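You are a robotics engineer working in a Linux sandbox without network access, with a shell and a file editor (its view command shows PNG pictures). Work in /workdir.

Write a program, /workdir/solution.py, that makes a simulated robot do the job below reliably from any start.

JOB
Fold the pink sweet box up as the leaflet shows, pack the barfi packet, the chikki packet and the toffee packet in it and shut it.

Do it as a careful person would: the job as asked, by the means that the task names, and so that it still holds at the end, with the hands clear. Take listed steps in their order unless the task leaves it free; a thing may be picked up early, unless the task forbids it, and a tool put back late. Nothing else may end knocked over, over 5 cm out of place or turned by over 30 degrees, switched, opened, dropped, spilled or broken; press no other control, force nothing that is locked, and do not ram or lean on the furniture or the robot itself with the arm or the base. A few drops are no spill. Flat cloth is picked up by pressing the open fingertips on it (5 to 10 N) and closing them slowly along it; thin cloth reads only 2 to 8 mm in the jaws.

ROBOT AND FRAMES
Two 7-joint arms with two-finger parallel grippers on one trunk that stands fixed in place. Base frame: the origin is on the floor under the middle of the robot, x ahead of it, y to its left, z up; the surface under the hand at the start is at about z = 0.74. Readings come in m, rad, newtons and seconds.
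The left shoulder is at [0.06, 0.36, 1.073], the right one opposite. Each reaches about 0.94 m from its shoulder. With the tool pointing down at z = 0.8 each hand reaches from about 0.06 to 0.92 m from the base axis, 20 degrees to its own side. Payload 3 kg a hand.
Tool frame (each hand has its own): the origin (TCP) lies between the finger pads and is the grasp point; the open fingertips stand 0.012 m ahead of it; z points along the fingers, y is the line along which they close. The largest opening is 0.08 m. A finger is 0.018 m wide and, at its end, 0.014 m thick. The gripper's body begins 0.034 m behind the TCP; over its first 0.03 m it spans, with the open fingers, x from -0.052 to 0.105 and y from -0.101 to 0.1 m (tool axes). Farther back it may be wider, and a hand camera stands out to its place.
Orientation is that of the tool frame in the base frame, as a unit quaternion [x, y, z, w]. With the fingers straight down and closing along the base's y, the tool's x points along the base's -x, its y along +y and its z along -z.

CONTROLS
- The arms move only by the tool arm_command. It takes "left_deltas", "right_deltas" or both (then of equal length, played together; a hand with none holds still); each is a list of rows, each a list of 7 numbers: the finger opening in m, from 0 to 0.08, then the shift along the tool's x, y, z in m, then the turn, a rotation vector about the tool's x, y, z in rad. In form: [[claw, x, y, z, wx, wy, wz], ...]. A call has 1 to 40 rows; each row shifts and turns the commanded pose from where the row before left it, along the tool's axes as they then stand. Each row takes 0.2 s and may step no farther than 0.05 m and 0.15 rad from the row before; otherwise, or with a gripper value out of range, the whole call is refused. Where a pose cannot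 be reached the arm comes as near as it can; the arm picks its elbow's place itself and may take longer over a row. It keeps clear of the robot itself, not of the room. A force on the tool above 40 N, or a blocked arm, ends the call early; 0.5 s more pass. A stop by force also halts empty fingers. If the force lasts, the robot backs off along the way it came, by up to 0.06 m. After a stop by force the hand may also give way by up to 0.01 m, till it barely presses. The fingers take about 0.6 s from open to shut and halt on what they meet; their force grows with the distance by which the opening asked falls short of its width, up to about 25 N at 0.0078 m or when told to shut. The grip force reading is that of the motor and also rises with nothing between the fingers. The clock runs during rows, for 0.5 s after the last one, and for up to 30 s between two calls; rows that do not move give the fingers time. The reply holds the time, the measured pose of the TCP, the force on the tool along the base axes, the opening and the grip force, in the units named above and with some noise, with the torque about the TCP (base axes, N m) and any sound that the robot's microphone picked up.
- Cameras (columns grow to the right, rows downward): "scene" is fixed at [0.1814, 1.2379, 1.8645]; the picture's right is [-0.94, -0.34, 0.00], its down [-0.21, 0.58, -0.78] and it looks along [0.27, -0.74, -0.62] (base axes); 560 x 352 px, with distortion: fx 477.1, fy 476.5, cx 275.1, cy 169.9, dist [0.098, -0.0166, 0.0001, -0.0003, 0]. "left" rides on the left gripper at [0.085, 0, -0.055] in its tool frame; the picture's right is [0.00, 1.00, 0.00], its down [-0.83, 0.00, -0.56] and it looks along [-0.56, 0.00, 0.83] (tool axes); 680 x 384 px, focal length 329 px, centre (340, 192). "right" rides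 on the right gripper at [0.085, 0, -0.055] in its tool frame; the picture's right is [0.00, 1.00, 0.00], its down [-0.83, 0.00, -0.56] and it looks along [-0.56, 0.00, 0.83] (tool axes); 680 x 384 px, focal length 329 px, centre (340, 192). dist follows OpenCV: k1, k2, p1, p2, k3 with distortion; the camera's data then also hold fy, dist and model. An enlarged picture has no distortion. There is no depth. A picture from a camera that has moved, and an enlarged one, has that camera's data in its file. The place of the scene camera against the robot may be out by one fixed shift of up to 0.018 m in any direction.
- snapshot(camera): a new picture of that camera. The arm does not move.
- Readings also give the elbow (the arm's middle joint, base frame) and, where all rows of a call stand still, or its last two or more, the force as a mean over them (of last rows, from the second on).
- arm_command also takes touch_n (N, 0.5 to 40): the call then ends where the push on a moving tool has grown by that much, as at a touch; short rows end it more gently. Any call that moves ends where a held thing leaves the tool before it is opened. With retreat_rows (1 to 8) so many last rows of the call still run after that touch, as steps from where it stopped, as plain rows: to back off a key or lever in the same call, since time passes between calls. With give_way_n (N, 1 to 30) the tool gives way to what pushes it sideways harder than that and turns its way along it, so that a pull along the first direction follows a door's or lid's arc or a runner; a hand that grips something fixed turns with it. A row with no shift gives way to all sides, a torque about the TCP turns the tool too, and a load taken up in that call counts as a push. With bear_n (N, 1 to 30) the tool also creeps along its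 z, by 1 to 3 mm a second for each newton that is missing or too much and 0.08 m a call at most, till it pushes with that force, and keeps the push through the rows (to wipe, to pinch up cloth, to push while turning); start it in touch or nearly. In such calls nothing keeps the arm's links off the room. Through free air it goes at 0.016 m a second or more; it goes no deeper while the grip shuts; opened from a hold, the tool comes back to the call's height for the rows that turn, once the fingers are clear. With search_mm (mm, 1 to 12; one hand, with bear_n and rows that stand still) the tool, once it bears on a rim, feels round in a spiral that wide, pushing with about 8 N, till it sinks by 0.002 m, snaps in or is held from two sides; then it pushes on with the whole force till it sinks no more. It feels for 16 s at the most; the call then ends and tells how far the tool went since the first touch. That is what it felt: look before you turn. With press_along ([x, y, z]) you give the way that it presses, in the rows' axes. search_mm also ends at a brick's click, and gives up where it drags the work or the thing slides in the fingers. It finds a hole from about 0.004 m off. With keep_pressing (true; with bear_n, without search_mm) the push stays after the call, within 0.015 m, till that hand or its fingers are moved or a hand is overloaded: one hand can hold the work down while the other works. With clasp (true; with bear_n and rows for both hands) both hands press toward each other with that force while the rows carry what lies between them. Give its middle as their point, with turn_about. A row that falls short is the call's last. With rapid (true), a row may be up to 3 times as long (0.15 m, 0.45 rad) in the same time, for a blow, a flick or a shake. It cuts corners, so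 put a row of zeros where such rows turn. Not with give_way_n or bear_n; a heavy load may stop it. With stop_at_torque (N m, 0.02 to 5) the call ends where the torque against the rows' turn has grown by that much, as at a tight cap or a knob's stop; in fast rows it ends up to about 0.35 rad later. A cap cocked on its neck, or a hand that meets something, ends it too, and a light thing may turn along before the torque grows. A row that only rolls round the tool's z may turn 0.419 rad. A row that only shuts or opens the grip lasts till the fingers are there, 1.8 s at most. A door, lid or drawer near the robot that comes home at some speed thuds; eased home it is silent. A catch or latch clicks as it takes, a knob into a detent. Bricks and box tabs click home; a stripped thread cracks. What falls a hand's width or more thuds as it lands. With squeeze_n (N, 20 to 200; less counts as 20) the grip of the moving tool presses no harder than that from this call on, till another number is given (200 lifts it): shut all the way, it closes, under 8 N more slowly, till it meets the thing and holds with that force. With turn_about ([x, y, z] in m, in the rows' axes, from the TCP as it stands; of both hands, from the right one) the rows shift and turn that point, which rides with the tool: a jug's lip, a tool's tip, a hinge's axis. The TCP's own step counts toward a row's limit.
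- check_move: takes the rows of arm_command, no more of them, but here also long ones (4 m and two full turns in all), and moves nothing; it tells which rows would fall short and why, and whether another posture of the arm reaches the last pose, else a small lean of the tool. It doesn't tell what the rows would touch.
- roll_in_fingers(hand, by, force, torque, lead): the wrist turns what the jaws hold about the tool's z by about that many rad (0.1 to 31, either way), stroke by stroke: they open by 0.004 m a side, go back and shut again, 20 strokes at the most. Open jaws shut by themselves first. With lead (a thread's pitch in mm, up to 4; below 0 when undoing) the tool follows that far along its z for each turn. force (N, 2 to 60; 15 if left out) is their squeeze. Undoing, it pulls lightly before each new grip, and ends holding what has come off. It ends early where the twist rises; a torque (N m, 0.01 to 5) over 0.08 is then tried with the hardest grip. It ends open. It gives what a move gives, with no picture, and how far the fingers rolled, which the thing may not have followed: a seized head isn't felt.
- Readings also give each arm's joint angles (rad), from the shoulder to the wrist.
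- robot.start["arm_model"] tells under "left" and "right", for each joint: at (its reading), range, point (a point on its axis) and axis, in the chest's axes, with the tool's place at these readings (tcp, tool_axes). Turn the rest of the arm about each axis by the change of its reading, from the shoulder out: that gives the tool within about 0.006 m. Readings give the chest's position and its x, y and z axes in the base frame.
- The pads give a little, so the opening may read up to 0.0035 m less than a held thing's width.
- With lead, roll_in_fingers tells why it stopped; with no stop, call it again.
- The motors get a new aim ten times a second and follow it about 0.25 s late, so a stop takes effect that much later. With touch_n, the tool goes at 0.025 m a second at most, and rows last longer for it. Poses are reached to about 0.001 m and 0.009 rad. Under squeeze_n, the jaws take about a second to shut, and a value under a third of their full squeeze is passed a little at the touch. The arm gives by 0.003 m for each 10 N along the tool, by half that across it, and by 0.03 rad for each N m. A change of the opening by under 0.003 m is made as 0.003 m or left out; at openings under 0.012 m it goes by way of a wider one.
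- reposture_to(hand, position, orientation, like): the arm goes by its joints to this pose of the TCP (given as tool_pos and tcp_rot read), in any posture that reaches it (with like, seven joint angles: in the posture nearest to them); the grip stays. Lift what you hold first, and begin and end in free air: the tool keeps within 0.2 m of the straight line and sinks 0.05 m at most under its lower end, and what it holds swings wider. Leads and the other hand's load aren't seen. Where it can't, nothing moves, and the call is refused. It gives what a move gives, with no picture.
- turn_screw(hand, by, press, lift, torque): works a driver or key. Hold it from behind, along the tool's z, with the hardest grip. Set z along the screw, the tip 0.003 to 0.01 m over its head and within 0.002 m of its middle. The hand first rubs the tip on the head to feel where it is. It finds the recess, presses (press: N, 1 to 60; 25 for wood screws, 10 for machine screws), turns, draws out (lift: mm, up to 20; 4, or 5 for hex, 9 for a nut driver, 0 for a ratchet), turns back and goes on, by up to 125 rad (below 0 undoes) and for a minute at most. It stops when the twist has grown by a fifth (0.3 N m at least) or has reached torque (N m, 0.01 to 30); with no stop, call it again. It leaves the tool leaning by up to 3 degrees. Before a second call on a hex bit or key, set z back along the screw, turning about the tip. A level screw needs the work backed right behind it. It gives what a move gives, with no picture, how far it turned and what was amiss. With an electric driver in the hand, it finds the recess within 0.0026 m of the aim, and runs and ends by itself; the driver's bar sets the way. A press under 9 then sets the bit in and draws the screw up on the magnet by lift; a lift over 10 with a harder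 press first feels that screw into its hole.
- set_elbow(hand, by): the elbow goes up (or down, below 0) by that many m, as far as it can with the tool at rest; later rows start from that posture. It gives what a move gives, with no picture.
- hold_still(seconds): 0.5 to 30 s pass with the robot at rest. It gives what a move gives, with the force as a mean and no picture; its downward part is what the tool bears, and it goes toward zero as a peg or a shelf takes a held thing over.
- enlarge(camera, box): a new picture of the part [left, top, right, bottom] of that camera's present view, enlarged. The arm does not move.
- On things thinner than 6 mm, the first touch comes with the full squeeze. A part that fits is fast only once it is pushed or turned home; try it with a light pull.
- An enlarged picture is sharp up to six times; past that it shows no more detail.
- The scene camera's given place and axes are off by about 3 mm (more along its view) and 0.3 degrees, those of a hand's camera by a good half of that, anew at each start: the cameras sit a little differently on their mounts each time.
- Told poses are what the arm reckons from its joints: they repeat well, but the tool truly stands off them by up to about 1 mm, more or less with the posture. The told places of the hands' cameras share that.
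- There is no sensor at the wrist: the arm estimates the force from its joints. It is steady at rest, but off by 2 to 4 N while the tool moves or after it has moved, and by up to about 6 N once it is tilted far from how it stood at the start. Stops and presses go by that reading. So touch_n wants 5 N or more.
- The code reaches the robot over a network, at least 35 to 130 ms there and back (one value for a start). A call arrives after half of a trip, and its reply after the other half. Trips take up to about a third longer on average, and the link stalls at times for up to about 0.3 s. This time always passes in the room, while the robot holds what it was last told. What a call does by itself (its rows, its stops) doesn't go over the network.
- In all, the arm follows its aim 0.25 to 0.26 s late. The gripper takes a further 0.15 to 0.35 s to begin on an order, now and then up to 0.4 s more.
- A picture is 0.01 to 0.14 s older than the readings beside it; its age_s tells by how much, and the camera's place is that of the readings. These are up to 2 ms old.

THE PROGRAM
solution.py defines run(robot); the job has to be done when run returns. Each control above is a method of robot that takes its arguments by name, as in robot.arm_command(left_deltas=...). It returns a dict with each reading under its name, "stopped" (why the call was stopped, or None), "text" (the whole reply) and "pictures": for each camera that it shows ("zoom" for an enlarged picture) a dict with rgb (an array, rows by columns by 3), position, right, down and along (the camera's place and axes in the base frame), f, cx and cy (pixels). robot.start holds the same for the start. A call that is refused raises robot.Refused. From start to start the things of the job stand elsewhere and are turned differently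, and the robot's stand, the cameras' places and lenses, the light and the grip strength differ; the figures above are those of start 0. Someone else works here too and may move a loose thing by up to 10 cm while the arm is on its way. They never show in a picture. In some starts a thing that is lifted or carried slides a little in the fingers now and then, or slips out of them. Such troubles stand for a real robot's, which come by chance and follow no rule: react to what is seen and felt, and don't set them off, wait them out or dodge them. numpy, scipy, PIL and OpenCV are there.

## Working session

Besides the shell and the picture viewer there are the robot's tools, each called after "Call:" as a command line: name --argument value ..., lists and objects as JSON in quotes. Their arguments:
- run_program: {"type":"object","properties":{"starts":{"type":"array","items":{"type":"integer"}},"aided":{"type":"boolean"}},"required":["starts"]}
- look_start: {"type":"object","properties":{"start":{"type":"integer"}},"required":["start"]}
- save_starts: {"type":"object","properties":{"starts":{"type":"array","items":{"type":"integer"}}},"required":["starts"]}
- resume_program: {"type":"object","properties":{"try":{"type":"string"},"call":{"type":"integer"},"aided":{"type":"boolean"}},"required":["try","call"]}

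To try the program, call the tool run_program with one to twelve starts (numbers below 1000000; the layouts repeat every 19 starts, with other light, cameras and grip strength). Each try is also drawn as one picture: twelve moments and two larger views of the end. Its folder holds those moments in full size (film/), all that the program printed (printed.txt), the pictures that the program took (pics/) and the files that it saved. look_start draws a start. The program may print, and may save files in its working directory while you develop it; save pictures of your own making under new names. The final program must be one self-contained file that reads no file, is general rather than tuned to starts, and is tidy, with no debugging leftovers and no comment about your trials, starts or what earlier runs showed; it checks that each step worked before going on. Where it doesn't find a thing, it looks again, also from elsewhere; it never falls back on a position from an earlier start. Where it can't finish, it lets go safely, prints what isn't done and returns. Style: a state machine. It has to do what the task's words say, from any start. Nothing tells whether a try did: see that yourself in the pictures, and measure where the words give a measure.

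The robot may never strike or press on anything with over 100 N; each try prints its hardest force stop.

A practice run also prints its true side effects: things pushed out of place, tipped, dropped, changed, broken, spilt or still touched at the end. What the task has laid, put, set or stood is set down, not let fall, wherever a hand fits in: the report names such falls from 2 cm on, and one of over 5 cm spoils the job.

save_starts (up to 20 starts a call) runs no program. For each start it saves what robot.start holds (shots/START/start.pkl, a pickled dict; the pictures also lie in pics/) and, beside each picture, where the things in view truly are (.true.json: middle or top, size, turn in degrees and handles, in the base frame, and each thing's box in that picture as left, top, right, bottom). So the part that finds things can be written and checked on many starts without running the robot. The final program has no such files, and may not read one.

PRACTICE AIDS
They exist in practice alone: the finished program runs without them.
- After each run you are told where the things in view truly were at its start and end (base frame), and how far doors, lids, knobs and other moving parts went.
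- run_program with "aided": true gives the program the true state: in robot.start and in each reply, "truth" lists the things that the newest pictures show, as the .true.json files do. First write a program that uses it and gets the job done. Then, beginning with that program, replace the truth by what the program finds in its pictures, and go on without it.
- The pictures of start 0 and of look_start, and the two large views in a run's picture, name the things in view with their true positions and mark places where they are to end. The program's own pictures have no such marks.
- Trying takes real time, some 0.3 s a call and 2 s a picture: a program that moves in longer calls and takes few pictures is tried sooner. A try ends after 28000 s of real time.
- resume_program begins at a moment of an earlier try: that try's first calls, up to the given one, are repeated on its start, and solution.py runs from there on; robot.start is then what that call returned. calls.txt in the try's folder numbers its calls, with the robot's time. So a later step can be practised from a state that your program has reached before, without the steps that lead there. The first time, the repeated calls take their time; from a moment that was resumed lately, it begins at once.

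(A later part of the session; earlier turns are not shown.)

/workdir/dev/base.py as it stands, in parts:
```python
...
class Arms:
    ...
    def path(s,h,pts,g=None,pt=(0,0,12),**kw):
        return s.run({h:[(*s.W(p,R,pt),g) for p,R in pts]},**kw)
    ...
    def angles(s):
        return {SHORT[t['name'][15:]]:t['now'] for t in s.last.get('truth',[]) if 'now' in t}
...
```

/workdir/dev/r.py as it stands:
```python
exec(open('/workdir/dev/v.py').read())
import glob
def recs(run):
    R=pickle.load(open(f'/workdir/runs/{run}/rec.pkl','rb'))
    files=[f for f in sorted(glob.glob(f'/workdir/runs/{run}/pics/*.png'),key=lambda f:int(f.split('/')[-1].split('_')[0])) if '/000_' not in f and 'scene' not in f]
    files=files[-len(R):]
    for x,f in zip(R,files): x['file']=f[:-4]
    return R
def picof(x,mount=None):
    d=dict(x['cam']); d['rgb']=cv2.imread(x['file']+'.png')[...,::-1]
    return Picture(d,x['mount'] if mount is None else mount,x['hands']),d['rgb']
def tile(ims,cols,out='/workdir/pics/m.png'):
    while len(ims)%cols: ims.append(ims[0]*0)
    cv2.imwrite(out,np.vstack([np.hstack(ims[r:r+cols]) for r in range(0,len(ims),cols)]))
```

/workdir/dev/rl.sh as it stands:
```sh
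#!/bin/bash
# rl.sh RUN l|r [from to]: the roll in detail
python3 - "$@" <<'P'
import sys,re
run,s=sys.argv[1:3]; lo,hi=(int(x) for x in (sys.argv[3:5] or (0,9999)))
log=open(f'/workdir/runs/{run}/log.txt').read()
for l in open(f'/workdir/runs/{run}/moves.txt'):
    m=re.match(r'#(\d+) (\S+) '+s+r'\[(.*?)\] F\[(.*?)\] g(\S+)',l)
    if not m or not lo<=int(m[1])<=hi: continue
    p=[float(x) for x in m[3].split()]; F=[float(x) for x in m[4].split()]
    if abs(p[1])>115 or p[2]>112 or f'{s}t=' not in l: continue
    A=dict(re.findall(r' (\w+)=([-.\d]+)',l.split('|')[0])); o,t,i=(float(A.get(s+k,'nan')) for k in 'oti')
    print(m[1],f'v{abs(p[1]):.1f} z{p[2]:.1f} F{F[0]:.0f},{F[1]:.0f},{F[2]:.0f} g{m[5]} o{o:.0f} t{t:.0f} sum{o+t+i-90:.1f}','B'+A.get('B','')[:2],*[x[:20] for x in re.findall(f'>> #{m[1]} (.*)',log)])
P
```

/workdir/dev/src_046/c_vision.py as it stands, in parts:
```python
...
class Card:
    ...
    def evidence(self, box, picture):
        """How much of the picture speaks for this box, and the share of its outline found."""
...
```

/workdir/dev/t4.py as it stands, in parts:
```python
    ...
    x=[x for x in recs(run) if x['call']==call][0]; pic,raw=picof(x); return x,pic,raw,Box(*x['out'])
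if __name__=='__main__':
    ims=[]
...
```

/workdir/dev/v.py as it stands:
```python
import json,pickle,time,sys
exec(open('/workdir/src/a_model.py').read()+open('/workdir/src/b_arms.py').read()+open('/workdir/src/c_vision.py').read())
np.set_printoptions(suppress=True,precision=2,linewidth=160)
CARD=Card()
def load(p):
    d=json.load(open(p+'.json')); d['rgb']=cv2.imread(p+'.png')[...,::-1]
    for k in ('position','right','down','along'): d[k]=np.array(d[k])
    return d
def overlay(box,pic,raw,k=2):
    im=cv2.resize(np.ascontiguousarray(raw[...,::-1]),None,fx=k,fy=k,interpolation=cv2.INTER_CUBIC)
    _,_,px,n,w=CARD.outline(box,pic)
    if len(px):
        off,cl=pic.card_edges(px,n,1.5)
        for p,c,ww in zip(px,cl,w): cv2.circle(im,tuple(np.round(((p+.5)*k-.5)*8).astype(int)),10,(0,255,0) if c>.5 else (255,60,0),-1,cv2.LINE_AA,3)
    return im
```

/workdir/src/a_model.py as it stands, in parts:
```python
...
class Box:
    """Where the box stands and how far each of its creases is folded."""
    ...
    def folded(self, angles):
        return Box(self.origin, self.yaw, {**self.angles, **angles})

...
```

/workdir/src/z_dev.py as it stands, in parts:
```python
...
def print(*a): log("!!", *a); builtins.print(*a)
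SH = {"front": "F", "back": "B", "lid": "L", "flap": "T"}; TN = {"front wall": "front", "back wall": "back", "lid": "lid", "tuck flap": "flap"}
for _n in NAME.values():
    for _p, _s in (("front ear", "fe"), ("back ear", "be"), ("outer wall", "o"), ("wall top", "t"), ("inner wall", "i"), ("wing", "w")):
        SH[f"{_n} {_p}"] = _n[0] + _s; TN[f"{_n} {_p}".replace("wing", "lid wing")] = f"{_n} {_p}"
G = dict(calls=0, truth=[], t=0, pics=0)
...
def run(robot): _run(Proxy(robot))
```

```bash
cd /workdir && for s in 25 36; do a=$(grep '== roll the left' runs/049_start$s/log.txt | sed -E 's/.*#([0-9]+).*/\1/'); b=$(grep '== roll the right' runs/049_start$s/log.txt | sed -E 's/.*#([0-9]+).*/\1/'); echo "--- $s"; dev/rl.sh 049_start$s l $((a+22)) $b | sed -E 's/ o(89|90)//; s/sum/s/; s/ B[0-9]*//; s/stopped in.*/STOP/' | awk '{printf "%s%s", $0, (NR%3?" | ":"\n")}' | head -24; echo; done
```

```text
--- 25
228 v63.2 z34.8 F-1,1,14 g80.0 t94 s109.3 | 229 v63.2 z34.8 F-0,3,17 g80.0 t94 s109.3 | 230 v67.8 z32.1 F2,3,16 g80.0 t97 s116.5
231 v72.8 z29.7 F-2,5,16 g80.0 t98 s124.0 | 232 v72.9 z29.5 F1,4,19 g80.0 t98 s124.2 | 233 v77.2 z28.1 F0,1,22 g80.0 t99 s130.4
234 v80.8 z27.2 F-1,0,22 g80.0 t99 s135.5 | 236 v83.7 z32.4 F-0,0,-0 g80.0 t99 s134.7 | 237 v82.7 z29.6 F1,-3,-0 g28.2 t99 s159.9
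238 v88.5 z36.8 F-2,-7,-4 g15.7 t77 s169.8 | 239 v90.4 z36.4 F1,-4,-3 g9.3 t76 s180.0 | 240 v89.3 z35.3 F0,-1,-1 g9.3 t76 s180.0
241 v89.1 z35.1 F-1,-1,-2 g10.6 t80 s179.4 heard: click, click | 242 v90.4 z33.8 F-0,-2,1 g10.6 t81 s180.0 | 243 v90.9 z33.1 F0,-5,3 g10.9 t81 s180.0
244 v91.6 z30.4 F0,-5,4 g11.2 t81 s180.0 | 245 v91.7 z28.3 F2,-6,4 g11.2 t81 s180.0 | 246 v91.8 z28.3 F2,-6,9 g11.2 t81 s180.0
247 v91.8 z28.2 F2,-8,13 g11.2 t81 s180.0 | 248 v91.6 z27.2 F2,-6,18 g10.9 t90 s179.9 | 249 v91.6 z27.2 F0,-5,22 g10.9 t90 s180.0
250 v91.7 z27.2 F-2,-8,27 g10.9 t90 s179.9 | 251 v91.8 z28.1 F-0,1,-1 g24.0 t89 s179.0 | 252 v92.0 z110.5 F1,-0,-0 g24.0 t89 s179.0

--- 36
298 v68.9 z31.8 F0,2,15 g80.0 t99 s116.5 | 299 v74.2 z29.4 F1,4,17 g80.0 t99 s124.3 | 300 v74.3 z29.4 F-0,4,20 g80.0 t99 s124.3
301 v78.5 z27.8 F-1,3,19 g80.0 t99 s130.8 | 302 v78.5 z27.8 F-1,2,22 g80.0 t99 s130.8 | 303 v82.8 z27.0 F0,0,23 g80.0 t99 s136.3
305 v85.7 z33.0 F-1,-2,0 g80.0 t99 s135.1 | 306 v82.8 z31.1 F-1,-2,1 g28.7 t99 s157.7 STOP | 307 v82.8 z31.2 F-0,-1,1 g28.7 t99 s157.5
308 v88.4 z37.4 F-1,-8,-0 g19.7 t90 s164.0 | 309 v88.4 z37.6 F-2,-7,0 g19.4 t90 s164.2 | 310 v89.1 z39.9 F-1,-6,-1 g18.6 t86 s165.4
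311 v88.7 z39.0 F-2,-4,2 g18.0 t85 s166.1 | 312 v88.9 z40.2 F-1,-5,0 g17.1 t82 s167.2 | 313 v89.1 z38.9 F-2,-4,3 g17.1 t82 s167.3
314 v89.3 z40.3 F-2,-4,1 g16.5 t80 s168.4 | 315 v89.6 z39.1 F-1,-3,2 g16.2 t80 s168.5 | 316 v89.5 z39.8 F-1,-5,0 g15.9 t78 s169.1
317 v89.8 z39.0 F-2,-4,2 g15.7 t78 s169.3 | 318 v88.9 z39.5 F-0,-1,2 g15.4 t78 s169.7 | 319 v89.0 z38.6 F-0,-3,2 g15.4 t77 s169.7
320 v89.9 z36.9 F1,-4,3 g15.4 t77 s169.9 | 321 v90.5 z34.5 F1,-4,3 g15.4 t76 s170.5 | 322 v91.1 z32.9 F1,-5,5 g15.1 t75 s171.3
323 v91.1 z32.9 F3,-6,10 g15.1 t75 s171.3 | 324 v91.2 z32.8 F2,-6,14 g15.1 t75 s171.4 | 325 v90.9 z31.8 F-0,-6,19 g15.1 t75 s171.4
326 v90.9 z29.8 F1,-8,20 g15.4 t75 s171.5 | 327 v90.8 z28.9 F-1,-7,22 g15.4 t75 s171.6 | 328 v90.8 z28.9 F-0,-6,27 g15.4 t74 s171.7
329 v90.9 z28.9 F-0,-6,28 g15.1 t74 s171.8 | 330 v90.9 z28.9 F2,-6,23 g15.1 t74 s171.9 | 331 v90.9 z29.0 F-1,-6,24 g14.8 t74 s172.0
332 v91.0 z29.0 F1,-6,20 g14.8 t74 s172.2 | 333 v91.0 z29.0 F1,-6,26 g14.8 t74 s172.2 | 334 v91.1 z29.0 F4,-6,20 g14.5 t74 s172.3
335 v91.1 z29.0 F1,-6,28 g14.5 t73 s172.4 | 336 v91.1 z29.0 F2,-6,25 g14.5 t73 s172.6 | 337 v91.1 z29.0 F1,-6,27 g14.5 t73 s172.7
338 v90.9 z29.3 F1,-2,4 g13.6 t72 s173.6 | 339 v90.8 z29.4 F2,-2,1 g13.3 t71 s174.2 | 340 v90.8 z29.5 F-0,-3,3 g13.3 t71 s174.6
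341 v90.9 z29.4 F3,-5,7 g13.3 t71 s174.6 | 342 v90.9 z29.4 F3,-7,10 g13.0 t71 s174.7 | 343 v90.9 z29.4 F2,-5,18 g13.0 t71 s174.7
344 v91.0 z29.4 F1,-8,19 g13.0 t71 s174.8 | 345 v91.0 z29.3 F-1,-6,29 g13.0 t71 s174.8 | 346 v91.1 z29.3 F-2,-4,29 g12.8 t71 s175.0
347 v91.1 z29.3 F-1,-5,23 g12.5 t71 s175.1 | 348 v91.2 z29.3 F-2,-4,29 g12.5 t71 s175.1 | 349 v91.2 z29.3 F-0,-5,24 g12.5 t70 s175.2
350 v91.2 z29.4 F-2,-4,30 g12.5 t70 s175.4 | 351 v91.3 z29.4 F-2,-5,23 g12.2 t70 s175.5 | 352 v91.3 z29.4 F-4,-5,27 g12.2 t70 s175.6
353 v91.3 z29.4 F0,-5,25 g11.9 t70 s175.8 | 354 v91.6 z29.4 F-1,-4,30 g11.9 t70 s175.9 | 355 v91.8 z29.4 F3,-1,2 g9.3 t70 s180.0
356 v91.7 z29.4 F1,-1,3 g9.3 t70 s180.1 | 357 v91.6 z29.4 F-0,-4,3 g11.3 t69 s178.8 | 358 v91.9 z29.4 F3,-6,6 g11.6 t69 s178.8
359 v92.1 z29.4 F1,-5,13 g11.6 t69 s178.8 | 360 v92.1 z29.3 F3,-5,16 g11.6 t69 s178.8 | 361 v92.2 z29.3 F0,-8,23 g11.6 t69 s178.9
362 v91.9 z31.5 F-0,0,-0 g23.8 t69 s178.8 | 363 v92.2 z110.8 F-1,0,1 g23.8 t69 s178.8 | 373 v87.9 z110.1 F-0,-0,1 g40.0 t69 s178.5
374 v88.2 z32.1 F-2,-0,0 g40.0 t70 s178.3 | 375 v82.4 z30.5 F-1,-1,-1 g28.1 t70 s178.2 | 376 v89.9 z37.4 F-1,-3,0 g12.5 t69 s178.1
377 v89.8 z37.3 F-1,0,-0 g9.3 t69 s180.1 | 378 v89.8 z37.3 F-1,0,1 g9.3 t69 s180.0 | 379 v89.7 z36.6 F-0,-2,0 g11.9 t70 s175.2
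```

```bash
cd /workdir && cat > dev/t5.py <<'E'
import sys; sys.path[:0]=['dev','.']
from r import *
from collections import defaultdict
from multiprocessing import Pool
TN={"front wall":"front","back wall":"back","lid":"lid","tuck flap":"flap"}
def truth(x):
    return {TN.get(t['name'][15:],t['name'][15:].replace('lid wing','wing')):t['now'] for t in x['truth'] if 'now' in t}
LEAST={'front':70,'back':37,'ear':60,'wall':80,'wing':78,'flap':55}
def one(run):
    out=[]
    for x in recs(run):
        if not x.get('creases'): continue
        c=x['creases'][0]; T=truth(x); b=Box(*x['out']); pic=picof(x)[0]
        t=T.get(c, 72 if c=='flap' and b.angles['lid']<-40 else 0 if c=='flap' else None)
        if t is None: continue
        least=LEAST[c.split()[-1]]
        if c=='back' and x['span'][0]==20: least=70
        if c=='back' and x['span'][0]==40: least=81
        A=np.arange(x['span'][0],x['span'][1]+1,2.5); E=np.array([CARD.evidence(b.folded(dict.fromkeys(x['creases'],a)),pic)[0] for a in A])
        near=np.abs(A-t)<7; far=(np.abs(A-t)>12)&((A>=least)!=(t>=least))
        if far.any() and near.any(): out.append(((c,least,t>=least),E[near].max()-E[far].max(),run[9:],A[far][E[far].argmax()]))
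    return out
if __name__=='__main__':
    D=defaultdict(list)
    for o in Pool(2).map(one,sorted(d.split('/')[-1] for d in glob.glob('runs/049_*'))):
        for k,m,r,a in o: D[k].append((round(m),r,int(a)))
    for k,v in D.items(): v.sort(); print(k,len(v),v[:3],'med',v[len(v)//2][0])
E
time OMP_NUM_THREADS=1 python3 dev/t5.py
```

```text
('front', 70, False) 25 [(36, '29', 97), (36, '29', 100), (36, '33', 100)] med 40
('front', 70, True) 4 [(62, '29', 67), (65, '35', 67), (72, '31', 67)] med 72
('back', 37, False) 5 [(36, '36', 42), (41, '27', 55), (42, '19', 52)] med 42
('back', 37, True) 12 [(73, '20', 32), (82, '33', 32), (83, '29', 32)] med 87
('back', 70, False) 12 [(72, '35', 100), (83, '20', 100), (94, '34', 100)] med 105
('back', 70, True) 12 [(92, '30', 67), (95, '36', 67), (97, '20', 67)] med 104
('right back ear', 60, False) 12 [(14, '20', 100), (14, '36', 100), (15, '19', 100)] med 15
('right back ear', 60, True) 4 [(15, '19', 45), (15, '20', 40), (15, '33', 50)] med 15
('right front ear', 60, False) 12 [(13, '20', 97), (14, '23', 95), (14, '30', 95)] med 15
('right front ear', 60, True) 12 [(17, '20', 45), (17, '23', 15), (17, '31', 17)] med 18
('left back ear', 60, False) 12 [(14, '31', 90), (14, '36', 85), (15, '20', 85)] med 16
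('left front ear', 60, False) 12 [(12, '23', 100), (12, '29', 100), (12, '36', 100)] med 13
('left front ear', 60, True) 12 [(14, '20', 15), (14, '27', 15), (14, '31', 15)] med 16
('back', 81, False) 12 [(58, '35', 100), (62, '30', 100), (69, '23', 100)] med 74
('back', 81, True) 12 [(89, '36', 75), (90, '20', 75), (91, '30', 72)] med 97
('right wing', 78, False) 12 [(16, '34', 107), (17, '31', 110), (17, '33', 110)] med 21
('left wing', 78, False) 12 [(24, '31', 110), (25, '33', 110), (26, '19', 110)] med 26
('flap', 55, False) 12 [(4, '20', 57), (4, '35', 57), (5, '23', 57)] med 9
('flap', 55, True) 18 [(-3, '34', 32), (-3, '34', 35), (-3, '34', 35)] med 2
('left back ear', 60, True) 2 [(16, '20', 52), (16, '29', 40)] med 16
('right wing', 78, True) 1 [(17, '20', 67)] med 17
real	0m33.608s
user	1m4.486s
sys	0m0.357s
```

```bash
cd /workdir && for s in 23 25 29 30 31 33 35 36; do awk '/^== /{split($0,a," #"); n=a[1]} /^   >>/{sub(/^ *>> #[0-9]+ /,""); print n": "$0}' runs/049_start$s/log.txt; done | sed -E 's/[0-9.]+/N/g; s/out of reach, approached as far as the arm can: row N//; s/; the commanded pose.*//' | cut -c1-140 | sort | uniq -c | sort -rn | head -30; for s in 31 35; do sed -n '/== pack the chikki/,/== pack the tof/p' runs/049_start$s/log.txt | grep -v look | cut -c1-130; done
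```

```text
      8 == tuck the flap in: stopped in row N (left hand): the held thing left the tool
      8 == roll the right wall: heard: click, click
      8 == roll the left wall: stopped in row N (left hand): the held thing left the tool
      8 == roll the left wall: heard: click, click
      7 == roll the right wall: stopped in row N (right hand): the held thing left the tool
      2 == pack the chikki packet: right hand  (row N: the arm is stretched; short by N m and N rad)
      2 == lift the front wall: right hand  (row N: the arm would meet the robot's body; short by N m and N rad)
      1 == pack the toffee packet: right hand  (row N: the arm is stretched; short by N m and N rad)
      1 == pack the barfi packet: right hand  (row N: the arm is stretched; short by N m and N rad)
      1 == calibrate the cameras: right hand  (row N: the arm is stretched; short by N m and N rad)
== pack the chikki packet #439 t=722
  fit#443 chikki 1.00 [ 598.8 -291.4  761.2   97.4] (array([ 0.8, -0.4, -4.8]), np.float64(-0.6), 0)
  fit#445 chikki 0.67 [ 597.9 -290.7  762.4   97.8] (array([-0.1,  0.3, -3.6]), np.float64(-0.2), 0)
  fit#447 chikki 1.00 [ 598.7 -293.1  762.1   97.5] (array([ 0.7, -2.1, -3.9]), np.float64(-0.5), 0)
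!! pack the chikki packet: the fingers had no room beside the chikki packet
   >> #464 right hand out of reach, approached as far as the arm can: row 13 (row 13: the arm is stretched; short by 0.007 m and 0
  fit#469 chikki 1.00 [ 662.9 -298.2  761.8   97.4] (array([ 0.9, -0.2, -4.2]), np.float64(0.4), 0)
  fit#471 chikki 0.68 [ 662.1 -297.6  762.1   97.4] (array([ 0.1,  0.4, -3.9]), np.float64(0.4), 0)
  fit#473 chikki 0.92 [ 662.  -295.8  763.5   97.5] (array([-0. ,  2.2, -2.5]), np.float64(0.5), 0)
   >> #490 right hand out of reach, approached as far as the arm can: row 13 (row 13: the arm is stretched; short by 0.003 m and 0
== pack the toffee packet #491 t=808
== pack the chikki packet #433 t=720
  fit#437 chikki 0.87 [ 580.1 -225.8  771.3   -3.1] (array([-1.9, -0.8,  5.3]), np.float64(-0.1), 0)
  fit#439 chikki 0.82 [ 584.3 -223.8  761.2  177. ] (array([ 2.3,  1.2, -4.8]), np.float64(-0.0), 0)
  fit#441 chikki 1.00 [ 586.2 -224.2  762.8  176.8] (array([ -4.8, -31.2,  -3.2]), np.float64(-0.2), 0)
!! pack the chikki packet: the fingers had no room beside the chikki packet
  fit#463 chikki 0.88 [ 594.5 -173.8  770.9  177. ] (array([-2.5, -1.8,  4.9]), np.float64(-0.0), 0)
  fit#465 chikki 0.72 [ 598.7 -170.6  761.8  176.5] (array([ 1.7,  1.4, -4.2]), np.float64(-0.5), 0)
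  fit#467 chikki 1.00 [ 600.1 -171.8  763.5  176.7] (array([ 3.1,  0.2, -2.5]), np.float64(-0.3), 0)
== pack the toffee packet #485 t=805
```

```bash
cd /workdir && wc -l src/* && cat src/a_model.py src/b_arms.py
```

```text
  127 src/a_model.py
  194 src/b_arms.py
  358 src/c_vision.py
  352 src/d_folds.py
  441 src/e_job.py
   92 src/z_dev.py
 1564 total
"""Fold a roll-end tuck-top box from its flat blank, pack three packets and shut it.

Lengths are in mm and angles in degrees. The box frame has its origin on the table under
the middle of the box's floor, u toward the lid, v to the left and z up. A side is +1 for
left and -1 for right, both for the box's parts and for the hands.
"""
import re
from collections import namedtuple
from enum import Enum

import cv2
import numpy as np
from scipy.spatial.transform import Rotation

LEFT, RIGHT = 1, -1
NAME = {LEFT: "left", RIGHT: "right"}
U, V, Z = np.eye(3)


class Failed(Exception):
    """A step cannot be done."""


# ---------------------------------------------------------------- geometry

def sin(a):
    return np.sin(np.radians(a))


def cos(a):
    return np.cos(np.radians(a))


def vec(*values):
    return np.array(values, float)


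def turn(axis, angle=1.0):
    return Rotation.from_rotvec(np.asarray(axis, float) * angle, degrees=True).as_matrix()


def turn_of(R):
    return Rotation.from_matrix(R).as_rotvec(degrees=True)


def tilt(R, toward, angle):
    """Lean the wrist toward a level direction."""
    return turn(np.cross(Z, toward), angle) @ R


def facing(azimuth, lean_u=0.0, lean_v=0.0):
    """Fingers down, the camera on the side of the azimuth, the wrist leaning along u and v."""
    return turn((-lean_v, lean_u, 0)) @ turn(Z, azimuth + 180) @ np.diag([-1.0, 1.0, -1.0])


# ---------------------------------------------------------------- the box

HALF_CARD = 1.4
HINGE_U, EAR_V, WALL_V = 54.0, 90.0, 93.3
RIM_Z, LID_LENGTH = 72.4, 104.7


def blank_panels():
    """name: (parent, point on the hinge, hinge axis, outline on the flat blank)"""
    def rectangle(u0, u1, v0, v1):
        return [(u0, v0), (u1, v0), (u1, v1), (u0, v1)]

    notch = [(-124.4 + 11 * sin(a), 11 * cos(a)) for a in range(0, 181, 45)]
    flap = [(229.7, 77), (274, 77), (288, 71), (294, 57)]
    ear = [(57, 90), (122.3, 90), (120.8, 115), (106.2, 139.5), (61, 139.5), (57, 135.5)]
    inner = [(51, 171.1), (48, 239.3), (39, 239.3), (37, 242.5), (20, 242.5), (18, 239.3)]
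    wing = [(127, 82.2), (131, 97), (136, 107), (147, 122), (158, 133), (172, 143.3),
            (200, 143.3), (223, 82.2)]
    panels = {
        "floor": (None, (0, 0), U, rectangle(-54, 54, -93.3, 93.3)),
        "front": ("floor", (-54, 0), V, [(-54, -90), (-54, 90), (-124.4, 90), *notch, (-124.4, -90)]),
        "back": ("floor", (54, 0), -V, rectangle(54, 125, -90, 90)),
        "lid": ("back", (125, 0), -V, rectangle(125, 229.7, -82.5, 82.5)),
        "flap": ("lid", (229.7, 0), -V, flap + [(u, -v) for u, v in flap[::-1]]),
    }
    for side, name in NAME.items():
        for part, parent, outline in (
                ("front ear", "front", [(-u, v) for u, v in ear]),
                ("back ear", "back", ear),
                ("outer wall", "floor", rectangle(-55.5, 55.5, 93.3, 164.2)),
                ("wall top", f"{name} outer wall", rectangle(-55.5, 55.5, 164.2, 171.1)),
                ("inner wall", f"{name} wall top", inner + [(-u, v) for u, v in inner[::-1]]),
                ("wing", "lid", wing)):
            panels[f"{name} {part}"] = (parent, (0, side * outline[0][1]), side * U,
                                        [(u, side * v) for u, v in outline])
    return panels


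PANELS = blank_panels()
HINGES = list(PANELS)[1:]


class Box:
    """Where the box stands and how far each of its creases is folded."""

    def __init__(self, origin, yaw, angles=None):
        self.origin, self.yaw = np.array(origin, float), float(yaw)
        self.angles = dict(angles or dict.fromkeys(HINGES, 0.0))
        self.axes = turn(Z, yaw)

    def placed(self, x, y, yaw):
        return Box((x, y, self.origin[2]), yaw, self.angles)

    def folded(self, angles):
        return Box(self.origin, self.yaw, {**self.angles, **angles})

    def to_base(self, p):
        return self.origin + np.asarray(p, float) @ self.axes.T

    def from_base(self, p):
        return (np.asarray(p, float) - self.origin) @ self.axes

    def frames(self):
        """For each panel, the turn and shift from the flat blank to the base frame."""
        frames = {"floor": (self.axes, self.origin + HALF_CARD * Z)}
        for name in HINGES:
            parent, point, axis, _ = PANELS[name]
            R0, t0 = frames[parent]
            R, p = turn(axis, self.angles[name]), vec(*point, 0)
            frames[name] = (R0 @ R, R0 @ (p - R @ p) + t0)
        return tuple(np.array(x) for x in zip(*frames.values()))


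# ---------------------------------------------------------------- the arms

WORK_MIDDLE, LEFT_SHOULDER = (520, 100, 740), (60, 360)
TIP, PALM = (0, 0, 12), (0, 0, -35.6)
FINGER = 13.5
POSTURE = {LEFT: [-0.6, 0.3, 0.45, 2.1, 0, 0.85, -1.6], RIGHT: [0.1, 0.4, 0.6, 1.9, 0, 0.85, -0.9]}
CAMERA, CAMERA_PITCH = (85, 0, -55), 34


def pose(p, R, opening=None, point=TIP):
    """The tool pose that puts a point of the hand at p; opening None leaves the jaws alone."""
    return np.asarray(p, float) - R @ point, R, opening


def camera_pose(eye, azimuth, pitch):
    """The hand camera at eye, looking pitch degrees off straight down, away from the azimuth."""
    R = tilt(facing(azimuth), vec(cos(azimuth), sin(azimuth), 0), pitch - CAMERA_PITCH)
    return pose(eye, R, 80, CAMERA)


def hand_blocks(opening):
    """Blocks round a hand's fingers, body, camera and wrist, in its tool frame."""
    blocks = [[(-54, 34), (-104, 104), (-100, -32)], [(30, 107), (-24, 24), (-92, -38)],
              [(-50, 50), (-50, 50), (-280, -100)]]
    for way in (1, -1):
        blocks += [[(-12, 12), sorted(way * (opening / 2 + vec(-3, wide))), depth]
                   for wide, depth in ((17, (-8, 16)), (29, (-34, -8)))]
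    return np.array(blocks, float)


class Arms:
    """Moves the hands to poses given in the frame of self.box."""

    def __init__(self, robot):
        self.robot, self.reply = robot, robot.start
        self.box = Box(WORK_MIDDLE, 0)
        self.aim = {side: self.measured(side) for side in NAME}
        self.opening = {side: min(self.width(side), 80) for side in NAME}
        self.doubt = dict.fromkeys(NAME, (0, 0))
        self.sounds, self.carrying = "", False

    def reading(self, side, name):
        return np.array(self.reply[f"{NAME[side]}_{name}"])

    def measured(self, side):
        return (1000 * self.reading(side, "tool_pos"),
                Rotation.from_quat(self.reading(side, "tcp_rot")).as_matrix())

    def width(self, side):
        return 1000 * float(self.reading(side, "gripper_width"))

    def force(self, side):
        return self.reading(side, "force") @ self.box.axes

    def torque(self, side):
        return self.reading(side, "ft_torque") @ self.box.axes

    def where(self, side, point=TIP):
        p, R = self.measured(side)
        return self.box.from_base(p + R @ point)

    def aimed(self, side):
        p, R = self.aim[side]
        return self.box.from_base(p), self.box.axes.T @ R

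    def accept(self, reply):
        self.reply = reply
        self.sounds += str(reply.get("heard") or "")

    def wait(self, seconds):
        self.accept(self.robot.hold_still(seconds=seconds))

    def raise_elbow(self, side):
        self.accept(self.robot.set_elbow(hand=NAME[side], by=0.2))

    def settle(self, side):
        """Bring the arm to its working posture, the elbow a little outward; the hand stays."""
        if np.abs(self.reading(side, "joint angles") - POSTURE[side])[[0, 2]].max() > 0.35:
            p, R = self.aim[side]
            self.accept(self.robot.reposture_to(
                hand=NAME[side], position=(p / 1000).tolist(), like=POSTURE[side],
                orientation=Rotation.from_matrix(R).as_quat().tolist()))

    def subdivide(self, paths, step, swing):
        """Base-frame paths of equal length, cut into rows short enough for the robot."""
        rows = {side: [(*self.aim[side], self.opening[side])] for side in paths}
        for targets in zip(*paths.values()):
            legs = [(rows[side], p - rows[side][-1][0], g, turn_of(rows[side][-1][1].T @ R))
                    for side, (p, R, g) in zip(paths, targets)]
            count = max(max(1, np.linalg.norm(shift) / step, np.linalg.norm(twist) / swing)
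                        for _, shift, _, twist in legs)
            count = int(np.ceil(count - 1e-6))
            for row, shift, g, twist in legs:
                p, R, last = row[-1]
                row += [(p + shift * k / count, R @ turn(twist, k / count), last if g is None else g)
                        for k in range(1, count + 1)]
        return rows

    def move_both(self, paths, step=40, swing=7.5, **options):
        """Play the paths together; tells whether a touch asked for ended the move."""
        box = self.box
        paths = {side: [(box.to_base(p), box.axes @ R, g) for p, R, g in path]
                 for side, path in paths.items()}
        while any(paths.values()):
            rows = self.subdivide(paths, step, swing)
            paths = {side: row[41:] for side, row in rows.items()}
            deltas = {f"{NAME[side]}_deltas": [
                [float(x) for x in (g / 1000, *((p - p0) @ R0 / 1000), *np.radians(turn_of(R0.T @ R)))]
                for (p0, R0, _), (p, R, g) in zip(row, row[1:41])] for side, row in rows.items()}
            self.accept(self.robot.arm_command(**deltas, **options))
            stopped = self.reply["stopped"] or ""
            touched = "as was asked" in stopped
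            if "left the tool" in stopped and not self.carrying:
                done = int(re.search(r"row (\d+)", stopped)[1])
                paths = {side: row[done:] for side, row in rows.items()}
                for side, row in rows.items():
                    self.aim[side], self.opening[side] = self.measured(side), row[done][2]
                    self.doubt[side] = 1, 1
                continue
            for side, row in rows.items():
                p, R, self.opening[side] = row[:41][-1]
                self.aim[side] = p, R
                if (stopped and not touched) or f"{NAME[side]} hand out of reach" in self.reply["text"]:
                    self.aim[side], self.doubt[side] = self.measured(side), (1, 1)
                elif touched or "bear_n" in options:
                    self.aim[side], self.doubt[side] = (self.measured(side)[0], R), (1, self.doubt[side][1])
            if touched:
                return True
            if stopped:
                raise Failed(f"a move was stopped: {stopped}")
        return False

    def move(self, side, *path, **options):
        return self.move_both({side: path}, **options)

    def travel(self, side, *path, **options):
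        """A move that ends in free air, where the reading shows what the robot's own aim is."""
        self.move(side, *path, **options)
        (p, R), (q, Q) = self.aim[side], self.measured(side)
        shift, twist = q - p, turn_of(Q @ R.T)
        share = np.maximum(self.doubt[side], (np.linalg.norm(shift) > 3.5, np.linalg.norm(twist) > 1.1))
        self.aim[side] = p + share[0] * shift, turn(twist, share[1]) @ R
        self.doubt[side] = share / (1 + share)

    def nudge(self, side, shift, opening=None, step=3, **options):
        p, R = self.aimed(side)
        return self.move(side, (p + shift, R, opening), step=step, **options)

    def set_jaws(self, side, opening, **options):
        self.nudge(side, 0, opening, **options)

    def put_down(self, side):
        self.carrying = False
        self.set_jaws(side, self.width(side) + 6, squeeze_n=200)
        self.wait(0.5)

    def rise(self, side, z):
        p, R = self.aimed(side)
        self.travel(side, (p + Z * max(5, z - self.where(side)[2]), R, None), step=20)

    def yielding(self, side, force):
        """The shift of the aim that brings the force on the hand nearer to this one."""
        excess = self.force(side) - force
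        return excess / (3.5, 3, 2.5) + U * excess[2] * 0.08

    def bear_down(self, side, newtons, rounds=3):
        """Shift the aim till the hand pushes straight down with this force."""
        for k in range(rounds):
            if k and np.abs(self.force(side) - newtons * Z).max() < 2:
                break
            self.nudge(side, self.yielding(side, newtons * Z))

    def palm_press(self, side, across, sideways, down, R, rounds):
        """Roll the palm to the turn R and press in short steps till both forces are felt."""
        for _ in range(rounds):
            p, Q = self.aimed(side)
            shift = np.clip(self.yielding(side, (sideways + 2) * across + (down + 3) * Z), -2.5, 2.5)
            self.move(side, pose(p + Q @ PALM + shift, R, None, PALM), step=4)
            if self.force(side) @ across > sideways and self.force(side)[2] > down:
                break

    def press_on(self, side, u, v, R, newtons, opening=80):
        """Set the fingertips down on flat card and bear on it."""
        p = vec(u, v, 2 * HALF_CARD)
        self.travel(side, pose(p + 100 * Z, R, opening), pose(p + 9 * Z, R), step=30)
        if not self.nudge(side, -20 * Z, touch_n=5):
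            raise Failed("there was no card under the fingers")
        self.bear_down(side, newtons)

    def lookout(self, side, out=200, z=230):
        """A pose beside the box, clear of it, from which the hand's camera sees it."""
        square = self.box.axes.T
        return pose(square @ vec(10, out * side, z), square @ facing(90 * side, 0, 10 * side), 80)
```

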